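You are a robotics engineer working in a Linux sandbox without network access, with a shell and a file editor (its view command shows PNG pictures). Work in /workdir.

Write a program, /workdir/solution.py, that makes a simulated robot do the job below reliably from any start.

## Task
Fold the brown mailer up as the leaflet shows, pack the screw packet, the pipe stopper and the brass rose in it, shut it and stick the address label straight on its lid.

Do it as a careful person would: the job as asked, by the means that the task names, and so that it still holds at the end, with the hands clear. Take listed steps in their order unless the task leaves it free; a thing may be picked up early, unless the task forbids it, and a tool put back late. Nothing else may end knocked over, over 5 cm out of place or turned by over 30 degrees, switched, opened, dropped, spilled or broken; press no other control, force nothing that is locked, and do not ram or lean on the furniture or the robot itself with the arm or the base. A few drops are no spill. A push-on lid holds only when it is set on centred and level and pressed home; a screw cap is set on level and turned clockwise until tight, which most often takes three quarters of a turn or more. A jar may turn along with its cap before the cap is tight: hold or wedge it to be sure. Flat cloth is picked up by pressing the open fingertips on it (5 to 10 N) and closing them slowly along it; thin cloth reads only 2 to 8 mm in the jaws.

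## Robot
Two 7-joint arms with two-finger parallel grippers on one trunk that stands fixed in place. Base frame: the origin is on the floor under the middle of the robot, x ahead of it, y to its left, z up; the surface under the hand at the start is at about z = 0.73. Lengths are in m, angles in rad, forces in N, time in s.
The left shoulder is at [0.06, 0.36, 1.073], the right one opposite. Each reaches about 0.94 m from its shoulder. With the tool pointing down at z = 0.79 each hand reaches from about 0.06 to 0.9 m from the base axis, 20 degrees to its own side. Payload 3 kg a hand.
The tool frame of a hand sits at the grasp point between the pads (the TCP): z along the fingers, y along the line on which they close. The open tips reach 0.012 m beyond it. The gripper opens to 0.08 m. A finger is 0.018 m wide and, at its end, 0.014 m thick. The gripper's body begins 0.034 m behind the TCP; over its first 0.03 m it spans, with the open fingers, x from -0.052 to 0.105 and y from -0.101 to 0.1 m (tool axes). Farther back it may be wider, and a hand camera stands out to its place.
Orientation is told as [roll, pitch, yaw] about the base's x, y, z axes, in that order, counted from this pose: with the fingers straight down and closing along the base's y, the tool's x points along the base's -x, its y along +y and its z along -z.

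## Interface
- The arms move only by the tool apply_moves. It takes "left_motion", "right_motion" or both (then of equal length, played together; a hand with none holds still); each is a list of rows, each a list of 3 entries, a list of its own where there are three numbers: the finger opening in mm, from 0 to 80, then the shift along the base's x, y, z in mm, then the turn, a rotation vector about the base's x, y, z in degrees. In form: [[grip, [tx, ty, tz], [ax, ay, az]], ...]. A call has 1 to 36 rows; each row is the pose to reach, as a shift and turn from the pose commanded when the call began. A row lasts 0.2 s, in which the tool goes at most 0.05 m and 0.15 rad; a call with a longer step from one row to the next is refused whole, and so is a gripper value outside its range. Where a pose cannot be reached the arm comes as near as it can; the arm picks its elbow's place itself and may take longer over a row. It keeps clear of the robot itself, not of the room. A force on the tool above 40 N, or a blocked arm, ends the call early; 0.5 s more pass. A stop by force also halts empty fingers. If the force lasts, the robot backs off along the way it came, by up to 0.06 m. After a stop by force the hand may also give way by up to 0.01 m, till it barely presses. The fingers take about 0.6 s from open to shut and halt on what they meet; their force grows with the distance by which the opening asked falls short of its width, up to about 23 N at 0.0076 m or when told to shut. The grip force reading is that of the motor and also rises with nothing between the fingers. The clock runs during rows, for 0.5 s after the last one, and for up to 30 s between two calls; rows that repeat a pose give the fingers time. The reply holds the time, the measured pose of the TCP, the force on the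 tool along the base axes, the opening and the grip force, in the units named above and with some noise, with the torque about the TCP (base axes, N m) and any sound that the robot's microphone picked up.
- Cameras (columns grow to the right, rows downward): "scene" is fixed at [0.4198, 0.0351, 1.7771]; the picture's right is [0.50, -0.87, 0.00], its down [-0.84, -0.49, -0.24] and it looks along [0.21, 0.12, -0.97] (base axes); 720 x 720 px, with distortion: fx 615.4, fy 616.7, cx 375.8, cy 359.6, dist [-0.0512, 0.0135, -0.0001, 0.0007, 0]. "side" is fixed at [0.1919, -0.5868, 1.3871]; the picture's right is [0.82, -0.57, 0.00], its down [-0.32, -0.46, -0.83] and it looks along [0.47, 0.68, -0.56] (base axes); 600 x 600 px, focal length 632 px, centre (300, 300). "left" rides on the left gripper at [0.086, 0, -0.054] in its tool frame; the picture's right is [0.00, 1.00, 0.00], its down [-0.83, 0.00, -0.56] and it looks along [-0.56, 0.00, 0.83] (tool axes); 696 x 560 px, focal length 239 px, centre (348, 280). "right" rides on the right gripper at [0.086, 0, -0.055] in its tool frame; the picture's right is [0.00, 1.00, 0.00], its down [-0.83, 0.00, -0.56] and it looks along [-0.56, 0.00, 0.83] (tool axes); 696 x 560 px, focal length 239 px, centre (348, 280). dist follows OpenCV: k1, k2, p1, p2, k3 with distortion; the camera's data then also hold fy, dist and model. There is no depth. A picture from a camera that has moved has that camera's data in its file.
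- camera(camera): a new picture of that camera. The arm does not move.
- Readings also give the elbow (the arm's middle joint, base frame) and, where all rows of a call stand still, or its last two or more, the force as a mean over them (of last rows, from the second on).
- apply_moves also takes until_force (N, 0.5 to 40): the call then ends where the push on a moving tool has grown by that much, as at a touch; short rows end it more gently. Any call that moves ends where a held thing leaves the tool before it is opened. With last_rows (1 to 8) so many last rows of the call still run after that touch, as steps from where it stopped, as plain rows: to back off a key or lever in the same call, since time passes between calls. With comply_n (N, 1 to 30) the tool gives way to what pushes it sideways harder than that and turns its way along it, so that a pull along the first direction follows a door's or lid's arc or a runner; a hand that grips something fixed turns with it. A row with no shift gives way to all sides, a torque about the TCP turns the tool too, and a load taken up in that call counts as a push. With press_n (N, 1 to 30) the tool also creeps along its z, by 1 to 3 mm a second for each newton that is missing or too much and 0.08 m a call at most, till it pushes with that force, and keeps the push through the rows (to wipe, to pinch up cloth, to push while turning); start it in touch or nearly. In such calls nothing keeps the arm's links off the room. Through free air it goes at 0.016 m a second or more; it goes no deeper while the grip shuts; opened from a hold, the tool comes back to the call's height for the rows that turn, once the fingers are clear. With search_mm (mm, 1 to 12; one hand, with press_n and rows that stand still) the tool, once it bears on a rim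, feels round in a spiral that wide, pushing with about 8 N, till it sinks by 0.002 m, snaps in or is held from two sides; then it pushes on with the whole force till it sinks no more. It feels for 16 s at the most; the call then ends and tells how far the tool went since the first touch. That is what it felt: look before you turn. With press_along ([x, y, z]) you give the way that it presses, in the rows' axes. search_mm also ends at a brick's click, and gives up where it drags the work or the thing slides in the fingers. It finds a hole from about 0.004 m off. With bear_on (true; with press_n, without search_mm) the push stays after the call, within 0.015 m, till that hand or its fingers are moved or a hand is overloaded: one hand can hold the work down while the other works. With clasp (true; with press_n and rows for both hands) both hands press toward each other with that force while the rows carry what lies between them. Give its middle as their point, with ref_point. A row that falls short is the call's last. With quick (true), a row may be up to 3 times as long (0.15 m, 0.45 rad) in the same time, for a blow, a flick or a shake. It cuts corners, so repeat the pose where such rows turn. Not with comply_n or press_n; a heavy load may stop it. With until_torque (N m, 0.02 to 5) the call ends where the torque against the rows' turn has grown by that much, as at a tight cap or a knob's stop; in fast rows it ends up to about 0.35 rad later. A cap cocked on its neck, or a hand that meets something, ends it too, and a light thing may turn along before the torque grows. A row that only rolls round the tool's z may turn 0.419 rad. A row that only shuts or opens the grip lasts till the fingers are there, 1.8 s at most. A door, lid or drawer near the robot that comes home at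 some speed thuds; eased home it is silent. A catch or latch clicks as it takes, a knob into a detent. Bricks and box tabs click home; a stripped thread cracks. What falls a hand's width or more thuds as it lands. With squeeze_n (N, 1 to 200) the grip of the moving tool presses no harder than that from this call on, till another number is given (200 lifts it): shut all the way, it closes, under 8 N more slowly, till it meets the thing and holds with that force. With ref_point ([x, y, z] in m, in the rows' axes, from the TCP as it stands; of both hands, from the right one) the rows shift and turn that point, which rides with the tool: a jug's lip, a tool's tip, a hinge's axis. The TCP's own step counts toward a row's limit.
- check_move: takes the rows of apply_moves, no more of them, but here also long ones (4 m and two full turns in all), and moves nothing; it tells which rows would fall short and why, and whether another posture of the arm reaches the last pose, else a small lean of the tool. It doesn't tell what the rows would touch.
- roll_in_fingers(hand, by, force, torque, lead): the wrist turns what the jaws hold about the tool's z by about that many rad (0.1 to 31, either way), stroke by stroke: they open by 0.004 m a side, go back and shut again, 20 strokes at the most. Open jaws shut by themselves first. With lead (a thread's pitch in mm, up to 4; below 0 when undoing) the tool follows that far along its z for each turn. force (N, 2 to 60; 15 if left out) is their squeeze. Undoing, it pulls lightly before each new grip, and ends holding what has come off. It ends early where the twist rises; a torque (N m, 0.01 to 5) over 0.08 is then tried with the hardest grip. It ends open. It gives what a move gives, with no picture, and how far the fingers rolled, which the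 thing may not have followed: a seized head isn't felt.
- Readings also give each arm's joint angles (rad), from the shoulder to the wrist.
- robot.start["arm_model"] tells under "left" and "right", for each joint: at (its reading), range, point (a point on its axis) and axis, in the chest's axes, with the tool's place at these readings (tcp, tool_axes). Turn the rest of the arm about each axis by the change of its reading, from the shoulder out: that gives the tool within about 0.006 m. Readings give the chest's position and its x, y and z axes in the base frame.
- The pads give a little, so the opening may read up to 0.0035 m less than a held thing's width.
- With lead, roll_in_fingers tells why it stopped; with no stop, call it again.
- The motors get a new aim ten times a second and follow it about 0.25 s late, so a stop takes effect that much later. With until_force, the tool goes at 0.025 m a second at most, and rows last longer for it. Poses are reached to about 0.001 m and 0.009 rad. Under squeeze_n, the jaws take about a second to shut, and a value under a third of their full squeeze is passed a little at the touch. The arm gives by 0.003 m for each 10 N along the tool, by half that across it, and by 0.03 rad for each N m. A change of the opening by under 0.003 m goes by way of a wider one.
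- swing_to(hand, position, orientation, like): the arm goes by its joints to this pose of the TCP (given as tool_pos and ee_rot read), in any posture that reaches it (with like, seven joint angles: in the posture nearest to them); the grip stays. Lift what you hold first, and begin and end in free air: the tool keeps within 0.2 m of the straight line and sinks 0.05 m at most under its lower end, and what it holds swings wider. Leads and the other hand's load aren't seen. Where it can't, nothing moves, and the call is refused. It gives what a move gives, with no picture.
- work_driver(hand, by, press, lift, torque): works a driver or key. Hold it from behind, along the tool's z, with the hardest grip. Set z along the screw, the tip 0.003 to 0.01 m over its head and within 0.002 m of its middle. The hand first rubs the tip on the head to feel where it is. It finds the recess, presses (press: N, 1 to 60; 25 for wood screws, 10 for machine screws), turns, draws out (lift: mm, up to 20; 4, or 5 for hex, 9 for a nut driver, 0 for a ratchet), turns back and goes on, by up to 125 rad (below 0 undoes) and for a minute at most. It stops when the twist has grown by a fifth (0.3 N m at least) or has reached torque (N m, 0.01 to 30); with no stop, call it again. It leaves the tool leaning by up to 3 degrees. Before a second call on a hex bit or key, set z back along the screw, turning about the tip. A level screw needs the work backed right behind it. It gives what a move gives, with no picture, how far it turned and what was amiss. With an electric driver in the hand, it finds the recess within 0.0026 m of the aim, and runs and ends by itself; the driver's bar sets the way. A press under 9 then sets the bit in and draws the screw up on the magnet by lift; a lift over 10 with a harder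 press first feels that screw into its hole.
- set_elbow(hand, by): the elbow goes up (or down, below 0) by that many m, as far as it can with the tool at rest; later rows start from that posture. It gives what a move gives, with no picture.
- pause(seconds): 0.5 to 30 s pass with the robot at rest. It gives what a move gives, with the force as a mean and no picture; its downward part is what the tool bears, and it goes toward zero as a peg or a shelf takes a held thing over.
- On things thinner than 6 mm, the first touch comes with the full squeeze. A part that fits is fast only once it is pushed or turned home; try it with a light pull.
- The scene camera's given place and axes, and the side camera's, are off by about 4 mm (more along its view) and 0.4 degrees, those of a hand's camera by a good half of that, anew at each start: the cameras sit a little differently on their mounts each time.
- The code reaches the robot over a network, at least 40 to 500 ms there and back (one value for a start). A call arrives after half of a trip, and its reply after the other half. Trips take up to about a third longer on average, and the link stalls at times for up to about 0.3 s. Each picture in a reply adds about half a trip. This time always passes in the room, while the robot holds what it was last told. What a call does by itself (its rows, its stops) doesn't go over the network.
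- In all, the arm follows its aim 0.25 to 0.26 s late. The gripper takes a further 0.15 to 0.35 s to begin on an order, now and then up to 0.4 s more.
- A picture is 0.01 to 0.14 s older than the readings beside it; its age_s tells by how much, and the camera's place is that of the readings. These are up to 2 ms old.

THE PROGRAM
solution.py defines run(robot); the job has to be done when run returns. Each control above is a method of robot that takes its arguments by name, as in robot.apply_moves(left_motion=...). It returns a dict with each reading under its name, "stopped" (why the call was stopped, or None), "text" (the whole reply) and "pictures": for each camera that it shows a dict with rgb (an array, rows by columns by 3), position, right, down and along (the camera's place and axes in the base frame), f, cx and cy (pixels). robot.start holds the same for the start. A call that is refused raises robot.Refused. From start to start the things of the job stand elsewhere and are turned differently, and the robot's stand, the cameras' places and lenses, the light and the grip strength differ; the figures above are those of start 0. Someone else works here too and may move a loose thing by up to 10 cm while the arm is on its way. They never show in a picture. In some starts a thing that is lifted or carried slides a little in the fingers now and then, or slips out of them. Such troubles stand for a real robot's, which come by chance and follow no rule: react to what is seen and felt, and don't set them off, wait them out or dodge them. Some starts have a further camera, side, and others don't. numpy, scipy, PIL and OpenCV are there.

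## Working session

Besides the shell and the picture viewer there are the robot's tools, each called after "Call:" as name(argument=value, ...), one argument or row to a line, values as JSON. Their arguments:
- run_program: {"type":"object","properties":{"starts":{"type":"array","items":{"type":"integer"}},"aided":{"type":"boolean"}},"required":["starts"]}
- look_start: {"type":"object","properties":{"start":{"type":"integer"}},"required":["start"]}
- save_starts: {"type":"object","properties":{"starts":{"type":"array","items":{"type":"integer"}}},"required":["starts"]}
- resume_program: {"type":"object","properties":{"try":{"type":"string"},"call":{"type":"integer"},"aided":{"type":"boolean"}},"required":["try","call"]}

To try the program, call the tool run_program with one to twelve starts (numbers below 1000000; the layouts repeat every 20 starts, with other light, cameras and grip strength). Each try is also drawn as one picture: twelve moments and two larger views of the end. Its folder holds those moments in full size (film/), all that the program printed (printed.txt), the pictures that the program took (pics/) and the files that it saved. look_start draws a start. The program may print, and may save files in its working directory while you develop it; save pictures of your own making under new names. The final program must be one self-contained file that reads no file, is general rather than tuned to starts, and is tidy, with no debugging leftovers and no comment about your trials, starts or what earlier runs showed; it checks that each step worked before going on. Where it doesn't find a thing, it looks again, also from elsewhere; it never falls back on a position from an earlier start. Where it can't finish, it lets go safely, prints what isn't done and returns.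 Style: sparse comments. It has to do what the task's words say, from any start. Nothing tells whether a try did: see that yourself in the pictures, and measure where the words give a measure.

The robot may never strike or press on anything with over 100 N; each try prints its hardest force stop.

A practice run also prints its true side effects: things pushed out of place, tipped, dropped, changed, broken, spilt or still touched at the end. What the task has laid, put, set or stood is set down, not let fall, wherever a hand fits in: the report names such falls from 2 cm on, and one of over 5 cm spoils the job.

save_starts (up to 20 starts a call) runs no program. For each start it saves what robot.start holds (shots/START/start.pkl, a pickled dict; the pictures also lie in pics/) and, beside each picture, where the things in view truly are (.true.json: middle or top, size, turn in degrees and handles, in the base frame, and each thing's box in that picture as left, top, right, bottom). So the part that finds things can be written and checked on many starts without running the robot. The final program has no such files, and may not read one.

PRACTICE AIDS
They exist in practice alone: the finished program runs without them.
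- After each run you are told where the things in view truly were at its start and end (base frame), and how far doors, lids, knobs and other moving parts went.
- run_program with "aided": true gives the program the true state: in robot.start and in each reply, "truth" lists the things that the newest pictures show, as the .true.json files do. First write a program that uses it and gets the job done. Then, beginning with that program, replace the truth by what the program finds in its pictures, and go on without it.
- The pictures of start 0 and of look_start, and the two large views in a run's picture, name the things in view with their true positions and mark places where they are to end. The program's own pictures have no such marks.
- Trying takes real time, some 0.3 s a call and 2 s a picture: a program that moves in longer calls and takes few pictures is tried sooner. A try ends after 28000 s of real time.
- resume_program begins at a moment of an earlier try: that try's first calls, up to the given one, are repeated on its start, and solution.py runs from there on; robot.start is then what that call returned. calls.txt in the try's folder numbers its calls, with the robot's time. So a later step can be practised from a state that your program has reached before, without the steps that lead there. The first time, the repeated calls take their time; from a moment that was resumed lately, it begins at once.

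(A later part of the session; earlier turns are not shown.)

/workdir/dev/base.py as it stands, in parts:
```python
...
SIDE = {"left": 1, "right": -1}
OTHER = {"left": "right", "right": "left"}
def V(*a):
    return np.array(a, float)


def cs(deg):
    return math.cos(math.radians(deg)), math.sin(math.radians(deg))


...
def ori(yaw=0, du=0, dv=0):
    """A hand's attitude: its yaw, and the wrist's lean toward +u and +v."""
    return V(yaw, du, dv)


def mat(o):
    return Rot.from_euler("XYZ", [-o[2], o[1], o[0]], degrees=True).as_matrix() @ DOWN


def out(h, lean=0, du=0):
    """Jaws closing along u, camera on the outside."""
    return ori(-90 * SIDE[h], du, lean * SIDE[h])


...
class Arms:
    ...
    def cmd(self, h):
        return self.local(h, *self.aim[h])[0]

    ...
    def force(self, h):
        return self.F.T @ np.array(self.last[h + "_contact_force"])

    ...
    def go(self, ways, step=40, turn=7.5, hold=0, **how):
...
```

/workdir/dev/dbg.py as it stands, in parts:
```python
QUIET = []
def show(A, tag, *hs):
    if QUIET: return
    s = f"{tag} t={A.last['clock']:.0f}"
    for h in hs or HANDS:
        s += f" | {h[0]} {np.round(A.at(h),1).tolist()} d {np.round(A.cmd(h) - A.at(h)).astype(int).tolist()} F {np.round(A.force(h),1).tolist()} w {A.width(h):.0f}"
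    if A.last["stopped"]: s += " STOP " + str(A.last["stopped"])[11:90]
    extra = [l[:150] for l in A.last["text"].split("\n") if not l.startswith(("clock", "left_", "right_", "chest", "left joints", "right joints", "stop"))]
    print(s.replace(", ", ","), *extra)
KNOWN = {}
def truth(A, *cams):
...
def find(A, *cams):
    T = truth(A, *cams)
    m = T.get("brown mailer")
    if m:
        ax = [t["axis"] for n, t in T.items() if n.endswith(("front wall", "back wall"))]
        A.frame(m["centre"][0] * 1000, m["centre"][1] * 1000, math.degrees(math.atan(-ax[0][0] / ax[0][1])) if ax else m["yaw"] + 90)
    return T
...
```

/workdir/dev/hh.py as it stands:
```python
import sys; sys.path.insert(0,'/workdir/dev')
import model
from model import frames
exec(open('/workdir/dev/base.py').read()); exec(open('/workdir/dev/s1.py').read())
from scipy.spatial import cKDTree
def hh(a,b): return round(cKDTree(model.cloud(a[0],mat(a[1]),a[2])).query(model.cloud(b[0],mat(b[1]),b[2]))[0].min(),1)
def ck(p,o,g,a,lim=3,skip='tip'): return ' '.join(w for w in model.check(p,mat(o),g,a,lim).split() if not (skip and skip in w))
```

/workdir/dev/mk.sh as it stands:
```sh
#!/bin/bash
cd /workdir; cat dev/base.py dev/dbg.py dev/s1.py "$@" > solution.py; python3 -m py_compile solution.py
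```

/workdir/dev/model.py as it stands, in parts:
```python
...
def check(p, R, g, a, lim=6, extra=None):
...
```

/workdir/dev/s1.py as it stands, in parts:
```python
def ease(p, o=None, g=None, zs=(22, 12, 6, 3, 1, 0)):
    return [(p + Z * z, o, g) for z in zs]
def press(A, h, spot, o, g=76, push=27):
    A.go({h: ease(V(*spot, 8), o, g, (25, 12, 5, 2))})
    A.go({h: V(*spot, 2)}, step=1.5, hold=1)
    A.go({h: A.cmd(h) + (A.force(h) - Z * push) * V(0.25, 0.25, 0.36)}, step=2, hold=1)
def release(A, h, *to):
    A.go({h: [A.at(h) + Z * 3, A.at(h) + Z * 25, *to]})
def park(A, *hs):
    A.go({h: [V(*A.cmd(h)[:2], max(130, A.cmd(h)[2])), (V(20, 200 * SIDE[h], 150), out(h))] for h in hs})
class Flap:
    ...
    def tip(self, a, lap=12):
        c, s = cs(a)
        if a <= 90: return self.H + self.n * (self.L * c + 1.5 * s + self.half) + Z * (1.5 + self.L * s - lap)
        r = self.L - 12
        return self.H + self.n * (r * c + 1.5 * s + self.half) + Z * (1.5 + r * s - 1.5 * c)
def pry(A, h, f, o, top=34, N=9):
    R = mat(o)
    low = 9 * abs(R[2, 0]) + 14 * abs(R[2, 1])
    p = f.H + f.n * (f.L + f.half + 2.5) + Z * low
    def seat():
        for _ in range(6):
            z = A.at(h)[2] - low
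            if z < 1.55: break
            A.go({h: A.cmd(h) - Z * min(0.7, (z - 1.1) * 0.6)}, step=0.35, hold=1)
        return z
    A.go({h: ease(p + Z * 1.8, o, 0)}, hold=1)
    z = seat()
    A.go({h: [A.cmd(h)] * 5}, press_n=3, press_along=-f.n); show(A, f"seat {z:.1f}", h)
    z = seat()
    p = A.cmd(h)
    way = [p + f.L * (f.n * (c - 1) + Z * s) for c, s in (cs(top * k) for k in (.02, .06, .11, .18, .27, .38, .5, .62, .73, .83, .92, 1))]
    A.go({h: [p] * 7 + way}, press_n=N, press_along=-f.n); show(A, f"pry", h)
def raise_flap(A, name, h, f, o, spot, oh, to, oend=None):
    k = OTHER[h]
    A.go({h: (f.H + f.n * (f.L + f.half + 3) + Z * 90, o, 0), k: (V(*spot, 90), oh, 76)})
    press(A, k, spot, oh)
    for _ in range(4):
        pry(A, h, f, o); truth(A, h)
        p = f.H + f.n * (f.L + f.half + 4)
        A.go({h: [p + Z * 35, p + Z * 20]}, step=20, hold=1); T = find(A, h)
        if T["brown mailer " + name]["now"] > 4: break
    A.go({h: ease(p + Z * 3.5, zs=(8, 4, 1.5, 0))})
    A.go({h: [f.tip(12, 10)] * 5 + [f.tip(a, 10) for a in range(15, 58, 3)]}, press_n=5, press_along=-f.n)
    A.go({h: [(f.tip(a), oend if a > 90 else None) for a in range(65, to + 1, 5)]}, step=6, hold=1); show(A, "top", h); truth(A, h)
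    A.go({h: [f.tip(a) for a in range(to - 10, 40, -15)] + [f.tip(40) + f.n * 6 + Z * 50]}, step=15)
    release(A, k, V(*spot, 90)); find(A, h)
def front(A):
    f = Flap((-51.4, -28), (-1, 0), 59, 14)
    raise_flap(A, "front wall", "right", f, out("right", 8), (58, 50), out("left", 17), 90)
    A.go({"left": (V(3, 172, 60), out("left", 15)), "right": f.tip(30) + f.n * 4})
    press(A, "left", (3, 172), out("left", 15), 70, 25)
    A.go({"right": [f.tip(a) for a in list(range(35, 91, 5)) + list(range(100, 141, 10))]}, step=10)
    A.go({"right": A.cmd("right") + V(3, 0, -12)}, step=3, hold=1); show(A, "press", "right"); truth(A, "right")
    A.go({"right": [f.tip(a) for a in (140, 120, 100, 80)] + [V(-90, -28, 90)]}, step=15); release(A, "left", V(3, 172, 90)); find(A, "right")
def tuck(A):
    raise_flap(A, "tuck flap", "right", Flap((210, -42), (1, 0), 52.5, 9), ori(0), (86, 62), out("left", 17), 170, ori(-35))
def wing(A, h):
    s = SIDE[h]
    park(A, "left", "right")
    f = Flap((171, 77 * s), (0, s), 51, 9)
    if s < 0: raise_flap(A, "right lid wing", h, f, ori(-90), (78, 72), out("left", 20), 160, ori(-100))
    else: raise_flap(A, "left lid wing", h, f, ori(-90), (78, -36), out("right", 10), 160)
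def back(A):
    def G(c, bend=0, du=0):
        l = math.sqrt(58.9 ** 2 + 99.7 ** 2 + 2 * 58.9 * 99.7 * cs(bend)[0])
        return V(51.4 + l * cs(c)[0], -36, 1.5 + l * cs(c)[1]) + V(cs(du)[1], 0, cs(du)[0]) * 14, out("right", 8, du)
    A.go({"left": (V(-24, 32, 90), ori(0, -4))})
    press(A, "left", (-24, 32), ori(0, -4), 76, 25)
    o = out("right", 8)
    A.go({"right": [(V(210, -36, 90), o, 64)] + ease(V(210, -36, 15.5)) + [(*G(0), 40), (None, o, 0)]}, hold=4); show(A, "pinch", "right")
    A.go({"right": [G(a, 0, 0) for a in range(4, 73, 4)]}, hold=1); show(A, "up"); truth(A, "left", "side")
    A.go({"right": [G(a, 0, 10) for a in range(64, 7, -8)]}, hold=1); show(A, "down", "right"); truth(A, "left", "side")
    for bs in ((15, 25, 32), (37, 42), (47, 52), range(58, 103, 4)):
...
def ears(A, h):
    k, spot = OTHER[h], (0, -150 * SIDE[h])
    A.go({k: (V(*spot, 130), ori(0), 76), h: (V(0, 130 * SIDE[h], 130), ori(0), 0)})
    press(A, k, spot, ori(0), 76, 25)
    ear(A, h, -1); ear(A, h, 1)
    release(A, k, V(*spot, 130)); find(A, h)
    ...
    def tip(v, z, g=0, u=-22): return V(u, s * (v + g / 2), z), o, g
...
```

```bash
cd /workdir
cat > /tmp/c.py <<'E'
exec(open('/workdir/dev/hh.py').read())
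import itertools
def worst(p,o,g,a,skip=()):
    s=model.check(p,mat(o),g,a,12).split(); s=[w for w in s if not any(k in w for k in skip)]
    return (float(s[0].split(':')[1]),s[0]) if s else (12,'')
def at(e,o,fb=1,s=1,r=28,z=20,off=0):
    H=V(fb*54,85*s,z); c,n=cs(e); D,P=V(-fb*n,s*c,0),V(-fb*c,-s*n,0); R=mat(o)
    return H+r*D-(1.5+off+9*abs(R[:,0]@P)+14*abs(R[:,1]@P))*P
for wing in (88,0):
  for e in (-15,30,70,110,150):
    a=dict(front=82,back=84,wingL=wing,tuck=92,bearL=max(e,-5),fearL=85)
    res=[]
    for yaw,du,dv in itertools.product((-90,-60,-30,0),(0,-12,-24),(0,12,24)):
        o=ori(yaw,du,dv); w=worst(at(e,o,z=24),o,0,a,('tip/bearL','up/bearL','tip/fearL','up/fearL'))
        res.append((round(w[0]),yaw,du,dv,w[1].split(':')[0]))
    print(wing,e,sorted(res,key=lambda r:(-min(r[0],6),abs(r[2])+abs(r[3])))[:5])
E
python3 /tmp/c.py
```

```text
88 -15 [(3, -90, 0, 24, 'block/wingL'), (2, -90, -12, 24, 'block/wingL'), (0, -90, -24, 24, 'block/wingL'), (-1, -60, -12, 24, 'body/wingL'), (-3, -90, 0, 12, 'block/lid')]
88 30 [(11, -90, 0, 24, 'block/wingL'), (9, -60, 0, 24, 'block/lid'), (9, -90, -12, 24, 'block/wingL'), (8, -90, -24, 24, 'f-tip/outerL'), (4, -60, -12, 24, 'body/fearL')]
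88 70 [(5, -30, -24, 24, 'body/fearL'), (4, -60, 0, 24, 'block/wingL'), (3, -60, -12, 24, 'body/front'), (3, -90, -24, 24, 'block/wingL'), (2, -90, 0, 24, 'block/wingL')]
88 110 [(2, -30, -24, 24, 'block/wingL'), (-3, -30, -12, 24, 'body/wingL'), (-6, -90, 0, 12, 'wrist/wingL'), (-6, -90, -12, 12, 'body/front'), (-6, 0, -24, 0, 'body/wingL')]
88 150 [(-7, -90, 0, 24, 'body/wingL'), (-10, -60, -12, 24, 'body/wingL'), (-11, 0, -24, 0, 'body/wingL'), (-11, 0, -24, 12, 'body/wingL'), (-12, -90, -12, 24, 'body/front')]
0 -15 [(-8, -30, -24, 24, 'block/wingL'), (-11, 0, -24, 24, 'body/wingL'), (-12, 0, -24, 0, 'body/lid'), (-12, -30, -24, 12, 'body/wingL'), (-12, 0, -24, 12, 'body/wingL')]
0 30 [(0, 0, -24, 24, 'body/tuck'), (-4, -90, -24, 24, 'body/wingL'), (-6, 0, -12, 0, 'body/wingL'), (-6, 0, -12, 12, 'body/wingL'), (-6, -90, -12, 24, 'body/wingL')]
0 70 [(2, -30, -24, 24, 'block/wingL'), (2, 0, -24, 24, 'block/wingL'), (1, -30, -24, 0, 'body/fearL'), (1, 0, -24, 0, 'block/wingL'), (1, -30, -24, 12, 'block/wingL')]
0 110 [(7, 0, -24, 0, 'body/fearL'), (7, 0, -24, 12, 'cam/front'), (6, 0, -24, 24, 'cam/front'), (2, -30, -24, 24, 'body/fearL'), (-1, -30, -12, 12, 'block/wingL')]
0 150 [(4, 0, -24, 0, 'wrist/tuck'), (3, 0, -24, 12, 'cam/front'), (3, 0, -24, 24, 'cam/front'), (2, -30, -24, 12, 'block/lid'), (2, -30, -24, 24, 'block/wingL')]
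```

```bash
cd /workdir; cat > /tmp/c.py <<'E'
exec(open('/workdir/dev/hh.py').read())
def worst(p,o,g,a,skip=()):
    s=model.check(p,mat(o),g,a,12).split(); s=[w for w in s if not any(k in w for k in skip)]
    return (float(s[0].split(':')[1]),' '.join(s[:3])) if s else (12,'')
def at(e,o,fb=1,s=1,r=28,z=20,off=0):
    H=V(fb*(51.4+z*.1),85*s,z); c,n=cs(e); D,P=V(-fb*n,s*c,0),V(-fb*c,-s*n,0); R=mat(o)
    return H+r*D-(1.5+off+9*abs(R[:,0]@P)+14*abs(R[:,1]@P))*P
rng=np.random.default_rng(0)
a=dict(front=82,back=84,wingL=88,tuck=92,bearL=145,fearL=85)
lo,hi=V(-110,-36,0,20,20),V(10,5,40,30,40)
def f(x): o=x[:3]; return worst(at(145,o,r=x[3],z=x[4]),o,0,a,('tip/bearL','up/bearL','tip/fearL','up/fearL'))
for x0 in (V(-90,0,28,22,30),V(-60,-15,30,22,30),V(-30,-30,24,24,32),V(0,-32,10,24,35)):
    x=x0;b=f(x)
    for i in range(220):
        y=np.clip(x+rng.normal(size=5)*V(8,4,4,2,3)*rng.random(),lo,hi); c=f(y)
        if c[0]>b[0]: x,b=y,c
    print(x.round(),b)
E
time python3 /tmp/c.py
```

```text
[-47.  -2.  40.  20.  28.] (-1.6, 'block/wingL:-1.6 body/wingL:-1.0 block/lid:1.8')
[-43. -10.  40.  20.  28.] (-0.3, 'body/wingL:-0.3 cam/innerL:-0.2 block/wingL:0.1')
[-24. -33.  33.  23.  40.] (1.0, 'cam/board:1.0 block/wingL:1.1 body/wingL:1.7')
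[ -5. -36.  23.  24.  34.] (1.0, 'body/wingL:1.0 block/wingL:1.1 cam/front:3.2')
real	0m27.599s
user	0m53.140s
sys	0m1.476s
```

```bash
cd /workdir; python3 - <<'E'
s=open('dev/s1.py').read()
head=s[:s.index('def raise_flap(')]
s=head+'''def raise_flap(A, name, h, f, o, spot, oh, to, oend=None):
    k = OTHER[h]
    A.go({h: (f.H + f.n * (f.L + f.half + 3) + Z * 90, o, 0), k: (V(*spot, 90), oh, 76)})
    press(A, k, spot, oh)
    for _ in range(4):
        pry(A, h, f, o); truth(A, h)
        p = f.H + f.n * (f.L + f.half + 4)
        A.go({h: [p + Z * 35, p + Z * 20]}, step=20, hold=1); T = find(A, h)
        if T["brown mailer " + name]["now"] > 4: break
        print("retry", name)
    A.go({h: ease(p + Z * 3.5, zs=(8, 4, 1.5, 0))})
    A.go({h: [f.tip(12, 10)] * 5 + [f.tip(a, 10) for a in range(15, 58, 3)]}, press_n=5, press_along=-f.n)
    A.go({h: [(f.tip(a), oend if a > 90 else None) for a in range(65, to + 1, 5)]}, step=6, hold=1); show(A, "top", h); truth(A, h)
    A.go({h: [f.tip(a) for a in range(to - 10, 40, -15)] + [f.tip(30) + f.n * 6 + Z * 60]}, step=15)
    release(A, k, V(*spot, 90)); find(A, h)
def front(A):
    raise_flap(A, "front wall", "right", Flap((-51.4, -28), (-1, 0), 59, 14), out("right", 8), (58, 50), out("left", 17), 80)
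def tuck(A):
    raise_flap(A, "tuck flap", "right", Flap((210, -42), (1, 0), 52.5, 9), ori(0), (86, 62), out("left", 17), 170, ori(-35))
def wing(A, h):
    s = SIDE[h]
    park(A, "left", "right")
    f = Flap((171, 77 * s), (0, s), 51, 9)
    if s < 0: raise_flap(A, "right lid wing", h, f, ori(-90), (78, 72), out("left", 20), 160, ori(-100))
    else: raise_flap(A, "left lid wing", h, f, ori(-90), (78, -36), out("right", 10), 160)
def wall(fb, a, r, lean, v=-26):
    c, s = cs(a)
    return V(fb * (51.4 + r * c + 1.5 * s + 9 * cs(lean)[0]), v, 1.5 + r * s - 1.5 * c - 9 * cs(lean)[1]), ori(0, fb * lean), 0
def back(A):
    def G(a):
        return V(51.4 + (158.6 + min(1, a / 20)) * cs(a)[0], -26, 1.5 + 159.6 * cs(a)[1]) + V(cs(-a / 5)[1], 0, cs(a / 5)[0]) * 14, out("right", 8, -a / 5)
    A.go({"left": (V(3, 172, 90), out("left", 15))})
    press(A, "left", (3, 172), out("left", 15), 70, 25)
    o = out("right", 8)
    A.go({"right": [(V(210, -26, 90), o, 64)] + ease(V(210, -26, 15.5)) + [(*G(0), 40), (None, o, 0)]}, hold=4); show(A, "pinch", "right")
    A.go({"right": [G(a) for a in range(4, 101, 4)]}, hold=1); show(A, "up"); truth(A, "left", "side")
    A.go({"right": [G(a) for a in range(92, 55, -9)] + [(None, None, 80)]}, hold=3)
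    A.go({"right": [A.cmd("right") + Z * 40, (V(205, -26, 185), ori(0), 0), V(205, -26, 95)]}); truth(A, "right", "side")
    f = Flap((51.4, -26), (1, 0), 158.6, 9)
    A.go({"right": [f.tip(a, 16) for a in range(42, 91, 4)] + [wall(1, 90 + 35 * t, 142 - 22 * t, 30 * t) for t in np.linspace(0, 1, 8)]}, step=15, hold=1); show(A, "125", "right"); truth(A, "right", "side")
    A.go({"right": [wall(1, 130, 44, 30)]}, step=8, hold=1); show(A, "130", "right"); truth(A, "right", "side")
    for a in (140, 147, 152): A.go({"right": [wall(1, a, 44, 30)]}, step=2, hold=1); show(A, f"{a}"); truth(A, "right", "side")
    A.go({"right": [wall(1, a, 48, 30) for a in range(140, 95, -10)] + [(V(125, -26, 75), ori(0, 30)), (V(190, -26, 140), ori(0, 15)), (V(190, -26, 200), ori(0))]}, step=15); find(A, "right", "side")
    A.go({"right": [V(-120, -26, 200), (V(-120, -26, 25), ori(0))]})
    f = Flap((-51.4, -26), (-1, 0), 59, 9)
    A.go({"right": [f.tip(a) for a in range(30, 91, 5)] + [wall(-1, a, 46, (a - 90) / 3) for a in range(100, 141, 10)]}, step=10, hold=1); show(A, "f140", "right"); truth(A, "right")
    for a in (147, 153): A.go({"right": [wall(-1, a, 46, 17)]}, step=2, hold=1); show(A, f"f{a}", "right"); truth(A, "right")
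    A.go({"right": [f.tip(a) for a in (140, 120, 100, 80)] + [(V(-90, -26, 130), ori(0))]}, step=15); release(A, "left", V(3, 172, 130)); find(A, "right", "side")
def ear_pose(s, fb, e, off=0):
    c, n = cs(e)
    D, P = V(-fb * n, s * c, 0), V(-fb * c, -s * n, 0)
    o = V(*(np.interp(e, (20, 70, 120), k) for k in ((-90 * s, -45 * s, -10 * s), (0, -20, -26), (24 * s, 20 * s, 8 * s)))) if fb > 0 else ori(0, -8)
    R = mat(o)
    return V(fb * 54, 85 * s, 26 if fb > 0 else 22) + 28 * D - (1.5 + off + 9 * abs(R[:, 0] @ P) + 14 * abs(R[:, 1] @ P)) * P, o, 0
def ear(A, h, fb, to=165):
    s = SIDE[h]
    p, o, _ = ear_pose(s, fb, -22, 6)
    up = -mat(o)[:, 2]
    A.go({h: [(V(0, 190 * s, 130), o, 0), p + up * 70 + V(0, 25 * s, 0), p]})
    A.go({h: [ear_pose(s, fb, e) for e in range(-15, to + 1, 10)]}, step=10, hold=1); show(A, "ear", h); truth(A, h, "side")
    A.go({h: [ear_pose(s, fb, e) for e in range(to - 15, 69, -15)] + [V(0, 150 * s, 80), (V(0, 170 * s, 130), ori(0))]}, step=20); truth(A, h)
def ears(A, h):
    k, spot = OTHER[h], (0, -160 * SIDE[h])
    A.go({k: (V(*spot, 130), ori(0, -3), 76), h: (V(-20, 170 * SIDE[h], 130), ori(0), 0)})
    press(A, k, spot, ori(0, -3), 76, 25)
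    ear(A, h, 1); ear(A, h, -1)
    release(A, k, V(*spot, 130)); find(A, h)
def jaw(s, v, z, g, lean=0):
    c, n = cs(lean)
    return V(-5, s * (v - g / 2 * c), z + g / 2 * n), ori(0, -8, s * lean), g
def side(A, h, done):
    s, k = SIDE[h], OTHER[h]
    f, o = Flap((-22, 150.6 * s), (0, s), 58.9, 14), ori(0)
    oh = ori(65 * s, 0, -15 * s)
    A.go({h: (f.H + f.n * 77 + Z * 110, o, 0), k: (V(-10, -130 * s, 130), oh, 0) if done else (V(0, -160 * s, 130), ori(0, -3), 76)})
    if done:
        A.go({k: ease(V(-5, -80 * s, 69))}); A.go({k: V(-5, -80 * s, 63)}, step=1.5, hold=1)
        A.go({k: A.cmd(k) + (A.force(k) - Z * 22) * V(0.25, 0.25, 0.36)}, step=2, hold=1); show(A, "hold", k)
    else: press(A, k, (0, -160 * s), ori(0, -3), 76, 25)
    for _ in range(4):
        pry(A, h, f, o); truth(A, h)
        ok = A.force(h) @ f.n > 2.5
        p = f.H + f.n * (f.L + f.half + 4)
        A.go({h: [p + Z * 35, p + Z * 20]}, step=20, hold=1); truth(A, h)
        if ok: break
    A.go({h: ease(p + Z * 2.2, zs=(8, 4, 1.5, 0))}, hold=1)
    p = A.cmd(h) - f.n * 3
    A.go({h: [p] * 5 + [p + f.L * (f.n * (cs(a)[0] - 1) + Z * (cs(a)[1] - 0.06)) for a in range(5, 57, 3)]}, press_n=5, press_along=-f.n); show(A, "s2", h); truth(A, h)
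    A.go({h: [(f.tip(a) + V(19 * min(1, (a - 60) / 60), 0, 5 * max(0, a - 90) / 85), ori(0, -8 * min(1, (a - 60) / 60))) for a in range(65, 176, 5)]}, step=6, hold=1); show(A, "flat", h); truth(A, h)
    o = ori(0, -8)
    A.go({h: [f.tip(a) + X * 19 for a in range(160, 79, -20)] + [V(-5, 180 * s, 80), (V(-5, 151 * s, 80), o, 60)]}, step=15); find(A, h)
    G = lambda b: V(-5, s * (88.2 + 59 * cs(b)[0] + 3.8 * (1 - b / 90)), 32 + 59 * cs(b)[1] + b / 50)
    A.go({h: [G(0), (None, None, 0)]}, step=15, hold=3); show(A, "pinch", h)
    A.go({h: [G(b) for b in range(5, 86, 5)]}, hold=1); show(A, "lift", h); truth(A, h, "side")
    A.go({h: [G(b) for b in range(75, 44, -10)] + [jaw(s, 136, 74, g) for g in range(10, 81, 10)]}, hold=2); truth(A, h, "side")
    A.go({h: [jaw(s, 137, 45, 80), jaw(s, 133, 24, 80)]}, step=6, hold=1); show(A, "down", h); truth(A, h, "side")
    A.go({h: [jaw(s, 91, 24, 80)]}, step=5, hold=1); show(A, "in", h); truth(A, h, "side")
    A.go({h: [jaw(s, 91, 48, 80, 25), jaw(s, 91, 48, 70, 25), jaw(s, 91, 48, 62, 25)]}, step=5, hold=2); show(A, "tilt", h); truth(A, h, "side")
    A.go({h: [jaw(s, 91, z, g, l) for z, g, l in ((44, 62, 23), (38, 60, 20), (32, 56, 15), (27, 50, 10), (23, 43, 5))]}, step=4, hold=1); show(A, "half", h); truth(A, h, "side")
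    A.go({h: [jaw(s, 91, 21, g) for g in (37, 31, 25, 19, 13)]}, step=4, hold=2); show(A, "near", h); truth(A, h, "side")
    A.go({h: (V(-5, 85 * s, 21), o, 0)}, hold=3); show(A, "shut", h); truth(A, h, "side")
    A.go({h: (None, None, 30)}, hold=2); A.go({h: [V(-5, 85 * s, 70), V(-20, 170 * s, 130)]})
    release(A, k, V(-20, -170 * s, 130)); find(A, h, "side")
def main(A):
    find(A, "scene")
    QUIET.append(1)
    front(A); tuck(A); wing(A, "right"); wing(A, "left"); park(A, "left", "right"); find(A, "scene", "side")
    QUIET.pop(); print(KNOWN)
    back(A)
    if KNOWN["bw"] < 60: return
    ears(A, "left"); ears(A, "right"); side(A, "left", False); side(A, "right", True); park(A, "left", "right"); find(A, "scene", "side")
'''
open('dev/s1.py','w').write(s)
E
dev/mk.sh; cat > /tmp/c.py <<'E'
exec(open('/workdir/dev/hh.py').read())
B=dict(front=38,wingL=88,wingR=88,tuck=92)
H=(V(3,172,3),out('left',15),70)
for a,r,l in ((100,136,9),(125,120,30),(127,80,30),(130,44,30),(150,44,30)):
    P=wall(1,a,r,l); print('back',a,ck(*P,dict(B,back=a)),'|',ck(*H,dict(B,back=a)),hh(H,P))
for P in [wall(1,100,48,30),(V(125,-26,75),ori(0,30),0),(V(190,-26,140),ori(0,15),0)]: print('ret',ck(*P,dict(B,back=82)))
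for a in (100,130,153): P=wall(-1,a,46,min(17,(a-90)/3)); print('front',a,ck(*P,dict(B,back=82,front=a)),hh(H,P))
B.update(front=82,back=82)
for e in (-22,0,30,60,90,120,165): print('bear',e,ck(*ear_pose(1,1,e),dict(B,back=np.interp(e,(30,90,160),(86,82,72)),bearL=np.clip(e,-10,150))))
for e in (-22,0,60,120,165): print('fear',e,ck(*ear_pose(1,-1,e),dict(B,bearL=85,fearL=np.clip(e,-10,150))))
B.update(fearL=85,bearL=85,fearR=85,bearR=85)
H1=(V(0,-160,3),ori(0,-3),76); H2=(V(-5,-80,63),ori(65,0,-15),0)
print('H1',ck(*H1,B),'H2',ck(*H2,dict(B,outerR=90,topR=90,innerR=90)))
for P,b,t in ((jaw(1,133,24,80),44,114),(jaw(1,91,24,80),90,92),(jaw(1,91,48,80,25),90,92),(jaw(1,91,32,56,15),90,110),(jaw(1,91,21,12),90,180)):
    print(ck(*P,dict(B,outerL=b,topL=t/2,innerL=t/2)),hh(H1,P),hh(H2,P))
E
python3 /tmp/c.py
```

```text
back 100  |  96.1
back 125  |  74.8
back 127  |  69.4
back 130  |  66.3
back 150  |  62.9
ret f+up/lid:-7.0 f-up/lid:-7.0 strut/tuck:-6.1 strut/lid:-5.8 cam/tuck:-5.5 body/lid:-5.3 body/wingR:-5.3 f+up/back:-2.4 f-up/back:-2.4 body/wingL:0.5 wrist/tuck:1.2 wrist/lid:1.2
ret 
ret 
front 100  71.0
front 130  64.4
front 153  61.8
bear -22 f-up/bearL:-0.7
bear 0 f-up/bearL:-4.5
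bear 30 f-up/bearL:-0.7
bear 60 body/front:-1.5 f-up/bearL:-0.7 body/fearL:2.5
bear 90 block/wingL:1.4 f-up/bearL:2.0 cam/fearL:2.1
bear 120 block/wingL:-6.2
bear 165 cam/fearL:-4.8 cam/front:-4.7 block/wingL:-4.6 strut/front:-0.7 strut/fearL:0.6 f-up/bearL:3.0
fear -22 
fear 0 f-up/fearL:-1.4 f+up/fearL:-1.1
fear 60 f-up/fearL:-5.8
fear 120 block/wingL:-5.1 f-up/fearL:-5.1
fear 165 f-up/fearL:-9.2 f+up/fearL:-2.6
H1 body/fearR:-4.7 body/wingR:-3.1 body/bearR:-1.4 H2 block/tuck:-3.2 block/wingR:-2.0 body/wingR:-0.9
body/innerL:-3.9 block/wingL:-2.3 wrist/wingL:-1.3 body/wingL:0.1 f+up/topL:2.9 f+up/outerL:2.9 51.0 35.4
wrist/tuck:-2.1 body/wingL:0.1 body/innerL:0.3 body/topL:0.3 f+up/fearL:2.4 9.0 0.7
block/wingL:-9.4 57.9 30.4
block/wingL:-11.7 body/wingL:0.8 36.9 26.6
block/wingL:-10.1 wrist/wingL:-3.2 body/wingL:0.5 body/outerL:2.0 body/innerL:2.0 body/topL:2.0 f+up/fearL:2.4 f-up/innerL:2.9 f-up/topL:2.9 43.0 27.7
```

```bash
cd /workdir; python3 - <<'E'
s=open('dev/s1.py').read()
s=s.replace('''[wall(1, a, 48, 30) for a in range(140, 95, -10)] + [(V(125, -26, 75), ori(0, 30)), (V(190, -26, 140), ori(0, 15)), (V(190, -26, 200), ori(0))]''','''[wall(1, 135, 48, 30), wall(1, 125, 120, 30), wall(1, 100, 140, 10), wall(1, 70, 150, 0), (V(130, -26, 200), ori(0))]''')
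s=s.replace("((-90 * s, -45 * s, -10 * s), (0, -20, -26), (24 * s, 20 * s, 8 * s))","((-90 * s, -45 * s, -28 * s), (0, -20, -26), (24 * s, 22 * s, 18 * s))").replace("26 if fb > 0 else 22","28 if fb > 0 else 22").replace("if fb > 0 else ori(0, -8)","if fb > 0 else ori(0, -10 * min(1, max(0, e - 60) / 60))")
s=s.replace("ear(A, h, 1); ear(A, h, -1)","ear(A, h, -1); ear(A, h, 1)")
s=s.replace("k, spot = OTHER[h], (0, -160 * SIDE[h])","k, spot = OTHER[h], (-5, -168 * SIDE[h])").replace("(V(*spot, 130), ori(0, -3), 76)","(V(*spot, 130), out(k, 12), 70)").replace("press(A, k, spot, ori(0, -3), 76, 25)","press(A, k, spot, out(k, 12), 70, 25)")
s=s.replace("(V(0, -160 * s, 130), ori(0, -3), 76)","(V(-5, -168 * s, 130), out(k, 12), 70)").replace("press(A, k, (0, -160 * s), ori(0, -3), 76, 25)","press(A, k, (-5, -168 * s), out(k, 12), 70, 25)")
s=s.replace("return V(-5, s * (v - g / 2 * c), z + g / 2 * n), ori(0, -8, s * lean), g","return V(-15, s * (v - g / 2 * c), z + g / 2 * n), ori(0, -12, s * lean), g")
s=s.replace("oh = ori(65 * s, 0, -15 * s)","oh = ori(65 * s, 0, -18 * s)").replace("V(-5, -80 * s,","V(-16, -79 * s,")
s=s.replace("jaw(s, 133, 24, 80)","jaw(s, 133, 27, 80)").replace("jaw(s, 91, 24, 80)","jaw(s, 91, 27, 80)").replace("(27, 50, 10), (23, 43, 5)","(28, 50, 10), (25, 43, 5)").replace("jaw(s, 91, 21, g)","jaw(s, 91, 24, g)").replace("(V(-5, 85 * s, 21), o, 0)","(V(-15, 85 * s, 24), None, 0)").replace("V(-5, 85 * s, 70)","V(-25, 85 * s, 70)")
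open('dev/s1.py','w').write(s)
E
dev/mk.sh; cat > /tmp/c.py <<'E'
exec(open('/workdir/dev/hh.py').read())
B=dict(front=82,back=82,wingL=88,wingR=88,tuck=92,fearL=85)
for e in (-22,0,30,60,90,120,165): print('bear',e,ck(*ear_pose(1,1,e),dict(B,back=np.interp(e,(30,90,160),(86,82,72)),bearL=np.clip(e,-10,150))))
B.update(fearL=85,bearL=85,fearR=85,bearR=85)
H1=(V(-5,-168,3),out('right',12),70); H2=(V(-16,-79,63),ori(65,0,-18),0)
print('H1',ck(*H1,B),'H2',ck(*H2,dict(B,outerR=90,topR=90,innerR=90)))
for P,b,t in ((jaw(1,133,27,80),44,114),(jaw(1,91,27,80),90,92),(jaw(1,91,48,80,25),90,92),(jaw(1,91,32,56,15),90,110),(jaw(1,91,24,12),90,180)):
    print(ck(*P,dict(B,outerL=b,topL=t/2,innerL=t/2)),hh(H1,P),hh(H2,P))
E
python3 /tmp/c.py
```

```text
bear -22 f-up/bearL:-0.1
bear 0 f-up/bearL:-4.0
bear 30 f-up/bearL:-0.3
bear 60 f-up/bearL:-0.1 body/front:1.0 body/fearL:2.5
bear 90 body/fearL:2.3 body/front:2.4 block/wingL:2.5
bear 120 block/wingL:-7.1
bear 165 block/wingL:-7.4 cam/fearL:0.1 cam/front:0.9
H1  H2 
body/innerL:-2.6 block/wingL:-2.3 f+up/topL:2.9 f+up/outerL:2.9 121.1 39.0
body/innerL:1.4 body/topL:1.4 f+up/fearL:2.4 79.1 5.7
block/wingL:-6.2 125.9 33.5
block/wingL:-8.2 113.1 30.0
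block/wingL:-5.3 f+up/fearL:2.4 f-up/innerL:2.9 f-up/topL:2.9 113.1 31.4
```

Call:
run_program(
  starts=[8],
  aided=true,
)

```text
start 8: the program ran to its end; ended at 42 s after 23 calls; force stops 1, the hardest at 47 N; side effects: none; picture: runs/044_start8/film.png
truly, at the start (base frame, m): brown mailer middle [0.438, -0.04, 0.743], turned -90.0 degrees; screw packet middle [0.523, 0.224, 0.75], turned -109.0 degrees; brown mailer inside top [0.442, -0.04, 0.745], turned -90.0 degrees; pipe stopper middle [0.415, 0.3, 0.75], turned -7.0 degrees; brass rose middle [0.649, 0.3, 0.75], turned -109.0 degrees; address label middle [0.493, -0.34, 0.817], turned -90.0 degrees; brown mailer left inner wall middle [0.438, 0.143, 0.743], turned to -0.0 degrees (shut 90.0, open 0.0); brown mailer right lid wing middle [0.599, -0.138, 0.743], turned to 0.0 degrees (shut 90.0, open 0.0); brown mailer left wall top middle [0.438, 0.111, 0.743], turned to -0.0 degrees (shut 90.0, open 0.0); brown mailer right back ear middle [0.518, -0.147, 0.743], turned to 0.0 degrees (shut 90.0, open 0.0); label feeder middle [0.554, -0.34, 0.779], turned -90.0 degrees; brown mailer left outer wall middle [0.438, 0.078, 0.743], turned to 0.0 degrees (shut 90.0, open 0.0); brown mailer lid middle [0.598, -0.04, 0.743], turned to -0.0 degrees (shut 90.0, open 0.0); brown mailer tuck flap middle [0.674, -0.04, 0.743], turned to -0.0 degrees (shut 90.0, open 0.0); brown mailer left back ear middle [0.518, 0.068, 0.743], turned to 0.0 degrees (shut 90.0, open 0.0); brown mailer back wall middle [0.519, -0.04, 0.743], turned to -0.0 degrees (shut 90.0, open 0.0)
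truly, at the end (base frame, m): brown mailer middle [0.442, -0.041, 0.743], turned -89.0 degrees; screw packet middle [0.523, 0.224, 0.75], turned -109.0 degrees; brown mailer inside top [0.446, -0.04, 0.745], turned -89.0 degrees; pipe stopper middle [0.415, 0.3, 0.75], turned -7.0 degrees; brass rose middle [0.649, 0.3, 0.75], turned -109.0 degrees; address label middle [0.493, -0.34, 0.817], turned -90.0 degrees; brown mailer back wall middle [0.523, -0.04, 0.743], turned to -0.0 degrees (shut 90.0, open 0.0); brown mailer left back ear middle [0.52, 0.068, 0.744], turned to 0.1 degrees (shut 90.0, open 0.0); brown mailer lid middle [0.602, -0.039, 0.744], turned to 0.0 degrees (shut 90.0, open 0.0); teal job board middle [0.513, -0.04, 0.736], turned -90.0 degrees; brown mailer right back ear middle [0.522, -0.147, 0.744], turned to 0.0 degrees (shut 90.0, open 0.0); brown mailer right lid wing middle [0.603, -0.138, 0.744], turned to 0.0 degrees (shut 90.0, open 0.0); brown mailer left lid wing middle [0.601, 0.059, 0.744], turned to 0.1 degrees (shut 90.0, open 0.0); brown mailer left outer wall middle [0.441, 0.077, 0.744], turned to 0.1 degrees (shut 90.0, open 0.0); brown mailer left wall top middle [0.44, 0.11, 0.744], turned to -0.0 degrees (shut 90.0, open 0.0); brown mailer tuck flap middle [0.678, -0.038, 0.744], turned to -0.0 degrees (shut 90.0, open 0.0)
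truly, parts that move: brown mailer left inner wall turns from 90 (shut) to 0 (open) degrees: -0 at the start, -0 to -0 on the way, -0 at the end; brown mailer right lid wing turns from 90 (shut) to 0 (open) degrees: 0 at the start, 0 to 0 on the way, 0 at the end; brown mailer left wall top turns from 90 (shut) to 0 (open) degrees: -0 at the start, -0 to -0 on the way, -0 at the end; brown mailer right back ear turns from 90 (shut) to 0 (open) degrees: 0 at the start, 0 to 0 on the way, 0 at the end; brown mailer left outer wall turns from 90 (shut) to 0 (open) degrees: 0 at the start, 0 to 0.1 on the way, 0.1 at the end; brown mailer lid turns from 90 (shut) to 0 (open) degrees: -0 at the start, -0 to -0 on the way, 0 at the end; brown mailer tuck flap turns from 90 (shut) to 0 (open) degrees: -0 at the start, -0 to -0 on the way, -0 at the end; brown mailer left back ear turns from 90 (shut) to 0 (open) degrees: 0 at the start, 0 to 0.1 on the way, 0.1 at the end
   T: box [438,-40,1] y0 t0
{'fw': 39}
TROUBLE stopped in row 9 (left hand): the force on the tool passed its limit at 47 N (the readings are from after the stop) (hand on the other arm); the commanded pose is now the measured one
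ABORT t=41 | l [90.7,66.1,90.1] d [0,0,0] F [-0.2,-0.4,0.4] w 76 | r [112.9,-35.7,83.7] d [0,0,0] F [-0.2,0.2,0.0] w 0 STOP row 9 (left hand): the force on the tool passed its limit at 47 N (the readings
   T: box [0,0,1] y1 t0
```

```bash
cd /workdir; sed -i 's/front(A); tuck(A);/front(A); park(A, "left", "right"); tuck(A);/' dev/s1.py; sed -i 's/^def tuck(A):/def tuck(A):\n    A.go({"right": (V(285, -120, 130), ori(0))})/' dev/s1.py; sed -i 's/ears(A, "left"); ears(A, "right");/A.go({"right": V(-90, -190, 140)}); ears(A, "left"); ears(A, "right");/' dev/s1.py; dev/mk.sh
```

```text
(no output)
```

Call:
run_program(
  starts=[8],
  aided=true,
)

```text
start 8: the program ran to its end; ended at 379 s after 187 calls; force stops 1, the hardest at 40 N; side effects: parcel label feed is still touched; parcel left inner is still touched; picture: runs/045_start8/film.png
truly, at the start (base frame, m): brown mailer middle [0.438, -0.04, 0.743], turned -90.0 degrees; screw packet middle [0.523, 0.224, 0.75], turned -109.0 degrees; brown mailer inside top [0.442, -0.04, 0.745], turned -90.0 degrees; pipe stopper middle [0.415, 0.3, 0.75], turned -7.0 degrees; brass rose middle [0.649, 0.3, 0.75], turned -109.0 degrees; address label middle [0.493, -0.34, 0.817], turned -90.0 degrees; brown mailer left inner wall middle [0.438, 0.143, 0.743], turned to -0.0 degrees (shut 90.0, open 0.0); brown mailer right lid wing middle [0.599, -0.138, 0.743], turned to 0.0 degrees (shut 90.0, open 0.0); brown mailer left wall top middle [0.438, 0.111, 0.743], turned to -0.0 degrees (shut 90.0, open 0.0); brown mailer right back ear middle [0.518, -0.147, 0.743], turned to 0.0 degrees (shut 90.0, open 0.0); label feeder middle [0.554, -0.34, 0.779], turned -90.0 degrees; brown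 mailer left outer wall middle [0.438, 0.078, 0.743], turned to 0.0 degrees (shut 90.0, open 0.0); brown mailer lid middle [0.598, -0.04, 0.743], turned to -0.0 degrees (shut 90.0, open 0.0); brown mailer tuck flap middle [0.674, -0.04, 0.743], turned to -0.0 degrees (shut 90.0, open 0.0); brown mailer left back ear middle [0.518, 0.068, 0.743], turned to 0.0 degrees (shut 90.0, open 0.0); brown mailer back wall middle [0.519, -0.04, 0.743], turned to -0.0 degrees (shut 90.0, open 0.0)
truly, at the end (base frame, m): brown mailer middle [0.486, -0.04, 0.743], turned -92.0 degrees; screw packet middle [0.524, 0.224, 0.75], turned -109.0 degrees; brown mailer inside top [0.49, -0.04, 0.745], turned -92.0 degrees; pipe stopper middle [0.416, 0.3, 0.75], turned -7.0 degrees; brass rose middle [0.65, 0.3, 0.75], turned -109.0 degrees; address label middle [0.494, -0.34, 0.817], turned -90.0 degrees; brown mailer left wall top middle [0.491, 0.111, 0.744], turned to -0.4 degrees (shut 90.0, open 0.0); brown mailer left inner wall middle [0.492, 0.143, 0.743], turned to 0.4 degrees (shut 90.0, open 0.0); brown mailer left outer wall middle [0.49, 0.078, 0.744], turned to 0.0 degrees (shut 90.0, open 0.0); brown mailer right back ear middle [0.542, -0.149, 0.77], turned to -0.5 degrees (shut 90.0, open 0.0); brown mailer right lid wing middle [0.544, -0.121, 0.854], turned to 82.4 degrees (shut 90.0, open 0.0); brown mailer left front ear middle [0.434, 0.069, 0.771], turned to 1.2 degrees (shut 90.0, open 0.0); brown mailer right wall top middle [0.482, -0.191, 0.744], turned to 0.9 degrees (shut 90.0, open 0.0); brown mailer left back ear middle [0.549, 0.066, 0.77], turned to -0.4 degrees (shut 90.0, open 0.0); brown mailer right outer wall middle [0.483, -0.158, 0.744], turned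 to 0.0 degrees (shut 90.0, open 0.0); brown mailer right inner wall middle [0.481, -0.222, 0.745], turned to 0.9 degrees (shut 90.0, open 0.0)
truly, parts that move: brown mailer left inner wall turns from 90 (shut) to 0 (open) degrees: -0 at the start, -0 to 1 on the way, 0.4 at the end; brown mailer right lid wing turns from 90 (shut) to 0 (open) degrees: 0 at the start, 0 to 154.8 on the way, 82.4 at the end; brown mailer left wall top turns from 90 (shut) to 0 (open) degrees: -0 at the start, -0.8 to 1 on the way, -0.4 at the end; brown mailer right back ear turns from 90 (shut) to 0 (open) degrees: 0 at the start, -12.1 to 0.1 on the way, -0.5 at the end; brown mailer left outer wall turns from 90 (shut) to 0 (open) degrees: 0 at the start, -0.2 to 0.7 on the way, 0 at the end; brown mailer lid turns from 90 (shut) to 0 (open) degrees: -0 at the start, -0 to 7.6 on the way, 1.5 at the end; brown mailer tuck flap turns from 90 (shut) to 0 (open) degrees: -0 at the start, -0 to 170.6 on the way, 50.6 at the end; brown mailer left back ear turns from 90 (shut) to 0 (open) degrees: 0 at the start, -12.1 to 0.4 on the way, -0.4 at the end
   T: box [438,-40,1] y0 t0
retry tuck flap
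retry tuck flap
retry tuck flap
{'fw': 39, 'tf': 91, 'l': 0, 'rlw': 83, 'llw': 84}
pinch t=248 | r [211.0,-26.4,20.2] d [-1,0,-5] F [0.4,1.9,2.8] w 3
up t=254 | l [4.4,170.8,5.1] d [-1,1,-9] F [-2.3,1.4,23.4] w 70 | r [20.0,-27.3,176.4] d [-1,1,-5] F [2.7,-0.3,2.2] w 3
   T: bw=93 l=8 tf=10 box [-2,-1,1] y-2 t0
   T: bw=44 l=1 tf=46 box [0,-2,1] y-2 t0
125 t=269 | r [-7.9,-26.1,100.0] d [0,0,-4] F [0.1,-0.6,0.9] w 0
   T: bw=121 l=6 tf=51 box [0,-2,1] y-2 t0
130 t=273 | r [33.6,-26.7,36.2] d [-2,1,-5] F [0.9,0.4,2.3] w 0
   T: bw=125 l=1 box [0,-2,1] y-2 t0
140 t=276 | l [5.2,170.7,5.1] d [-2,1,-9] F [-0.5,0.3,22.0] w 70 | r [27.7,-26.5,30.7] d [-1,0,-4] F [2.6,1.5,3.0] w 0
   T: bw=135 box [0,-2,1] y-2 t0
147 t=279 | l [5.2,170.6,5.1] d [-2,1,-9] F [-0.9,-0.2,22.2] w 70 | r [25.7,-26.5,28.5] d [-3,1,-6] F [1.8,1.7,8.1] w 0
   T: bw=139 lbe=-6 rbe=-6 box [0,-2,1] y-2 t0
152 t=281 | l [5.2,170.6,5.1] d [-2,1,-9] F [-1.2,1.5,22.5] w 70 | r [23.8,-26.5,26.5] d [-3,1,-8] F [1.5,-0.9,10.6] w 0
   T: bw=142 lbe=-12 rbe=-12 box [0,-2,1] y-2 t0
   T: bw=82 lbe=-0 box [0,-2,2] y-2 t0
f140 t=297 | r [-25.1,-26.9,35.8] d [-1,1,-6] F [-0.5,-0.4,3.1] w 0
   T: fw=133 box [2,0,1] y-1 t0
f147 t=299 | r [-21.8,-26.7,32.4] d [0,1,-7] F [-1.2,1.2,7.6] w 0
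   T: fw=139 lfe=-5 rfe=-5 box [2,0,1] y-1 t0
f153 t=301 | r [-19.2,-26.4,29.9] d [0,0,-9] F [-3.0,2.3,11.3] w 0
   T: fw=143 lfe=-13 rfe=-13 box [2,0,1] y-1 t0
   T: fw=81 lfe=-1 rfe=-1 box [2,0,2] y-1 t0
ear t=328 | l [-33.0,60.4,22.6] d [0,1,-1] F [-1.5,1.0,0.2] w 0
   T: fw=92 lfe=1 rbe=-0 box [22,-6,2] y-7 t0
   T: box [23,-5,2] y-8 t0
ear t=343 | l [35.2,62.2,28.0] d [0,-1,0] F [-0.4,0.5,-0.2] w 0
   T: box [21,-5,2] y-7 t0
   T: box [21,-5,2] y-7 t0
   T: box [21,-5,2] y-7 t0
ear t=368 | r [-33.8,-64.2,25.5] d [0,3,-3] F [-0.5,-1.7,1.0] w 0
   T: fw=94 rfe=1 box [20,7,2] y-2 t0
   T: rfe=-1 box [20,7,2] y-2 t0
{'fw': 94, 'tf': 51, 'l': 1, 'rlw': 83, 'llw': 84, 'bw': 82, 'lbe': 0, 'rbe': 0, 'lfe': 1, 'rfe': -1}
TROUBLE stopped in row 19 (right hand): the force on the tool passed its limit at 40 N (the readings are from after the stop); the commanded pose is now the measured one
ABORT t=378 | l [-1.2,169.3,5.3] d [0,0,0] F [-1.2,-0.0,-0.3] w 70 | r [87.9,-124.6,57.3] d [0,0,0] F [-1.1,-0.4,0.4] w 0 STOP row 19 (right hand): the force on the tool passed its limit at 40 N (the readin
   T: box [19,6,1] y-2 t0
```

```bash
cd /workdir
python3 - <<'E'
s=open('dev/s1.py').read()
a,b=s.index('def ear_pose('),s.index('def ears(')
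s=s[:a]+'''def ear_pose(s, fb, e, off=0):
    c, n = cs(e)
    D, P = V(-fb * n, s * c, 0), V(-fb * c, -s * n, 0)
    if fb > 0: o, z = V(*(np.interp(e, (15, 70, 120), k) for k in ((-90 * s, -45 * s, -28 * s), (0, -18, -26), (6 * s, 20 * s, 18 * s)))), np.interp(e, (15, 70), (35, 28))
    else: o, z = ori(0, -10 * min(1, max(0, e - 60) / 60)), 24
    x, y = mat(o)[:, 0], mat(o)[:, 1]
    corner = 9 * x * math.tanh(5 * x @ P) + 15 * y * math.tanh(5 * y @ P)
    return V(fb * 55, 85 * s, z) + (37 - max(min(corner @ D, 0), -16)) * D - (1.5 + off + 9 * abs(x @ P) + 15 * abs(y @ P)) * P, o, 0
def ear(A, h, fb, to=160):
    s = SIDE[h]
    p, o, _ = ear_pose(s, fb, -15, 8)
    A.go({h: [(V(0, 150 * s, 130), o, 0), V(*p[:2], 110), p]})
    for es in (range(-10, 41, 5), range(45, 101, 5), range(105, to + 1, 5)):
        A.go({h: [ear_pose(s, fb, e) for e in es]}, step=10, hold=1); show(A, "ear", h); truth(A, h, "side")
    A.go({h: [ear_pose(s, fb, e) for e in range(to - 15, 69, -15)] + [V(0, 150 * s, 80), (V(0, 170 * s, 130), ori(0))]}, step=20); truth(A, h)
'''+s[b:]
s=s.replace('''    z = seat()
    A.go({h: [A.cmd(h)] * 5}, press_n=3, press_along=-f.n); show(A, f"seat {z:.1f}", h)
    z = seat()
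''','''    z = seat()
    A.go({h: [A.cmd(h)] * 5}, press_n=3, press_along=-f.n); z1, r1 = A.at(h)[2] - low, (A.at(h) - f.H) @ f.n - f.L - f.half
    z2 = seat()
''').replace('''press_n=N, press_along=-f.n); show(A, f"pry", h)''','''press_n=N, press_along=-f.n)
    print(f"pry {z:.1f} {z1:.1f} r{r1:.1f} {z2:.1f} F{A.force(h) @ f.n:.0f}")''')
s=s.replace('''        print("retry", name)\n''','').replace("(-5, -168 * SIDE[h])","(0, -162 * SIDE[h])").replace("press(A, k, spot, out(k, 12), 70, 25)","press(A, k, spot, out(k, 12), 70, 27); show(A, 'hold', k)")
open('dev/s1.py','w').write(s)
E
dev/mk.sh; cat > /tmp/c.py <<'E'
exec(open('/workdir/dev/hh.py').read())
B=dict(front=82,back=82,wingL=85,wingR=88,tuck=50,fearL=85)
for e in (-15,0,20,40,60,90,120,160): P=ear_pose(1,1,e); print('bear',e,P[0].round(),ck(*P,dict(B,back=np.interp(e,(30,90,160),(88,82,74)),bearL=np.clip(e,-10,150))))
for e in (-15,0,20,40,60,80,90,100,120,160): P=ear_pose(1,-1,e); print('fear',e,P[0].round(),ck(*P,dict(B,front=np.interp(e,(30,90,160),(88,82,74)),fearL=np.clip(e,-10,150))))
E
python3 /tmp/c.py
```

```text
bear -15 [ 82. 116.  35.] 
bear 0 [ 72. 122.  35.] block/wingL:-0.4 block/lid:-0.3 f-up/bearL:1.3
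bear 20 [ 58. 129.  34.] f-up/bearL:2.1
bear 40 [ 44. 127.  32.] f-up/bearL:1.1
bear 60 [ 31. 120.  29.] f-up/bearL:1.5
bear 90 [ 18. 103.  28.] body/fearL:0.6 block/wingL:0.6 body/front:2.3
bear 120 [15. 81. 28.] block/wingL:-5.7 f-up/fearL:1.5 body/fearL:2.8
bear 160 [30. 48. 28.] cam/front:-2.9 cam/fearL:-2.8 strut/front:1.3 body/wingL:1.3 strut/fearL:2.4
fear -15 [-78. 117.  24.] 
fear 0 [-66. 122.  24.] f-up/fearL:0.7 f+up/fearL:1.5
fear 20 [-53. 134.  24.] f-up/fearL:-0.4
fear 40 [-41. 129.  24.] f-up/fearL:-1.8
fear 60 [-32. 120.  24.] f-up/fearL:-3.3
fear 80 [-22. 109.  24.] f-up/fearL:-3.5
fear 90 [-18. 102.  24.] f-up/fearL:-5.4
fear 100 [-12.  96.  24.] f-up/fearL:-4.3 block/wingL:-2.4 wrist/wingL:2.6
fear 120 [-13.  83.  24.] block/wingL:-9.6 f-up/fearL:-3.2
fear 160 [-28.  55.  24.] f-up/fearL:-3.7 f+up/fearL:2.0
```

```bash
cd /workdir; sed -i 's/ori(0, -10 \* min(1, max(0, e - 60) \/ 60)), 24/ori(0, np.interp(e, (50, 110), (0, -15))), 25/' dev/s1.py; dev/mk.sh
```

```text
(no output)
```

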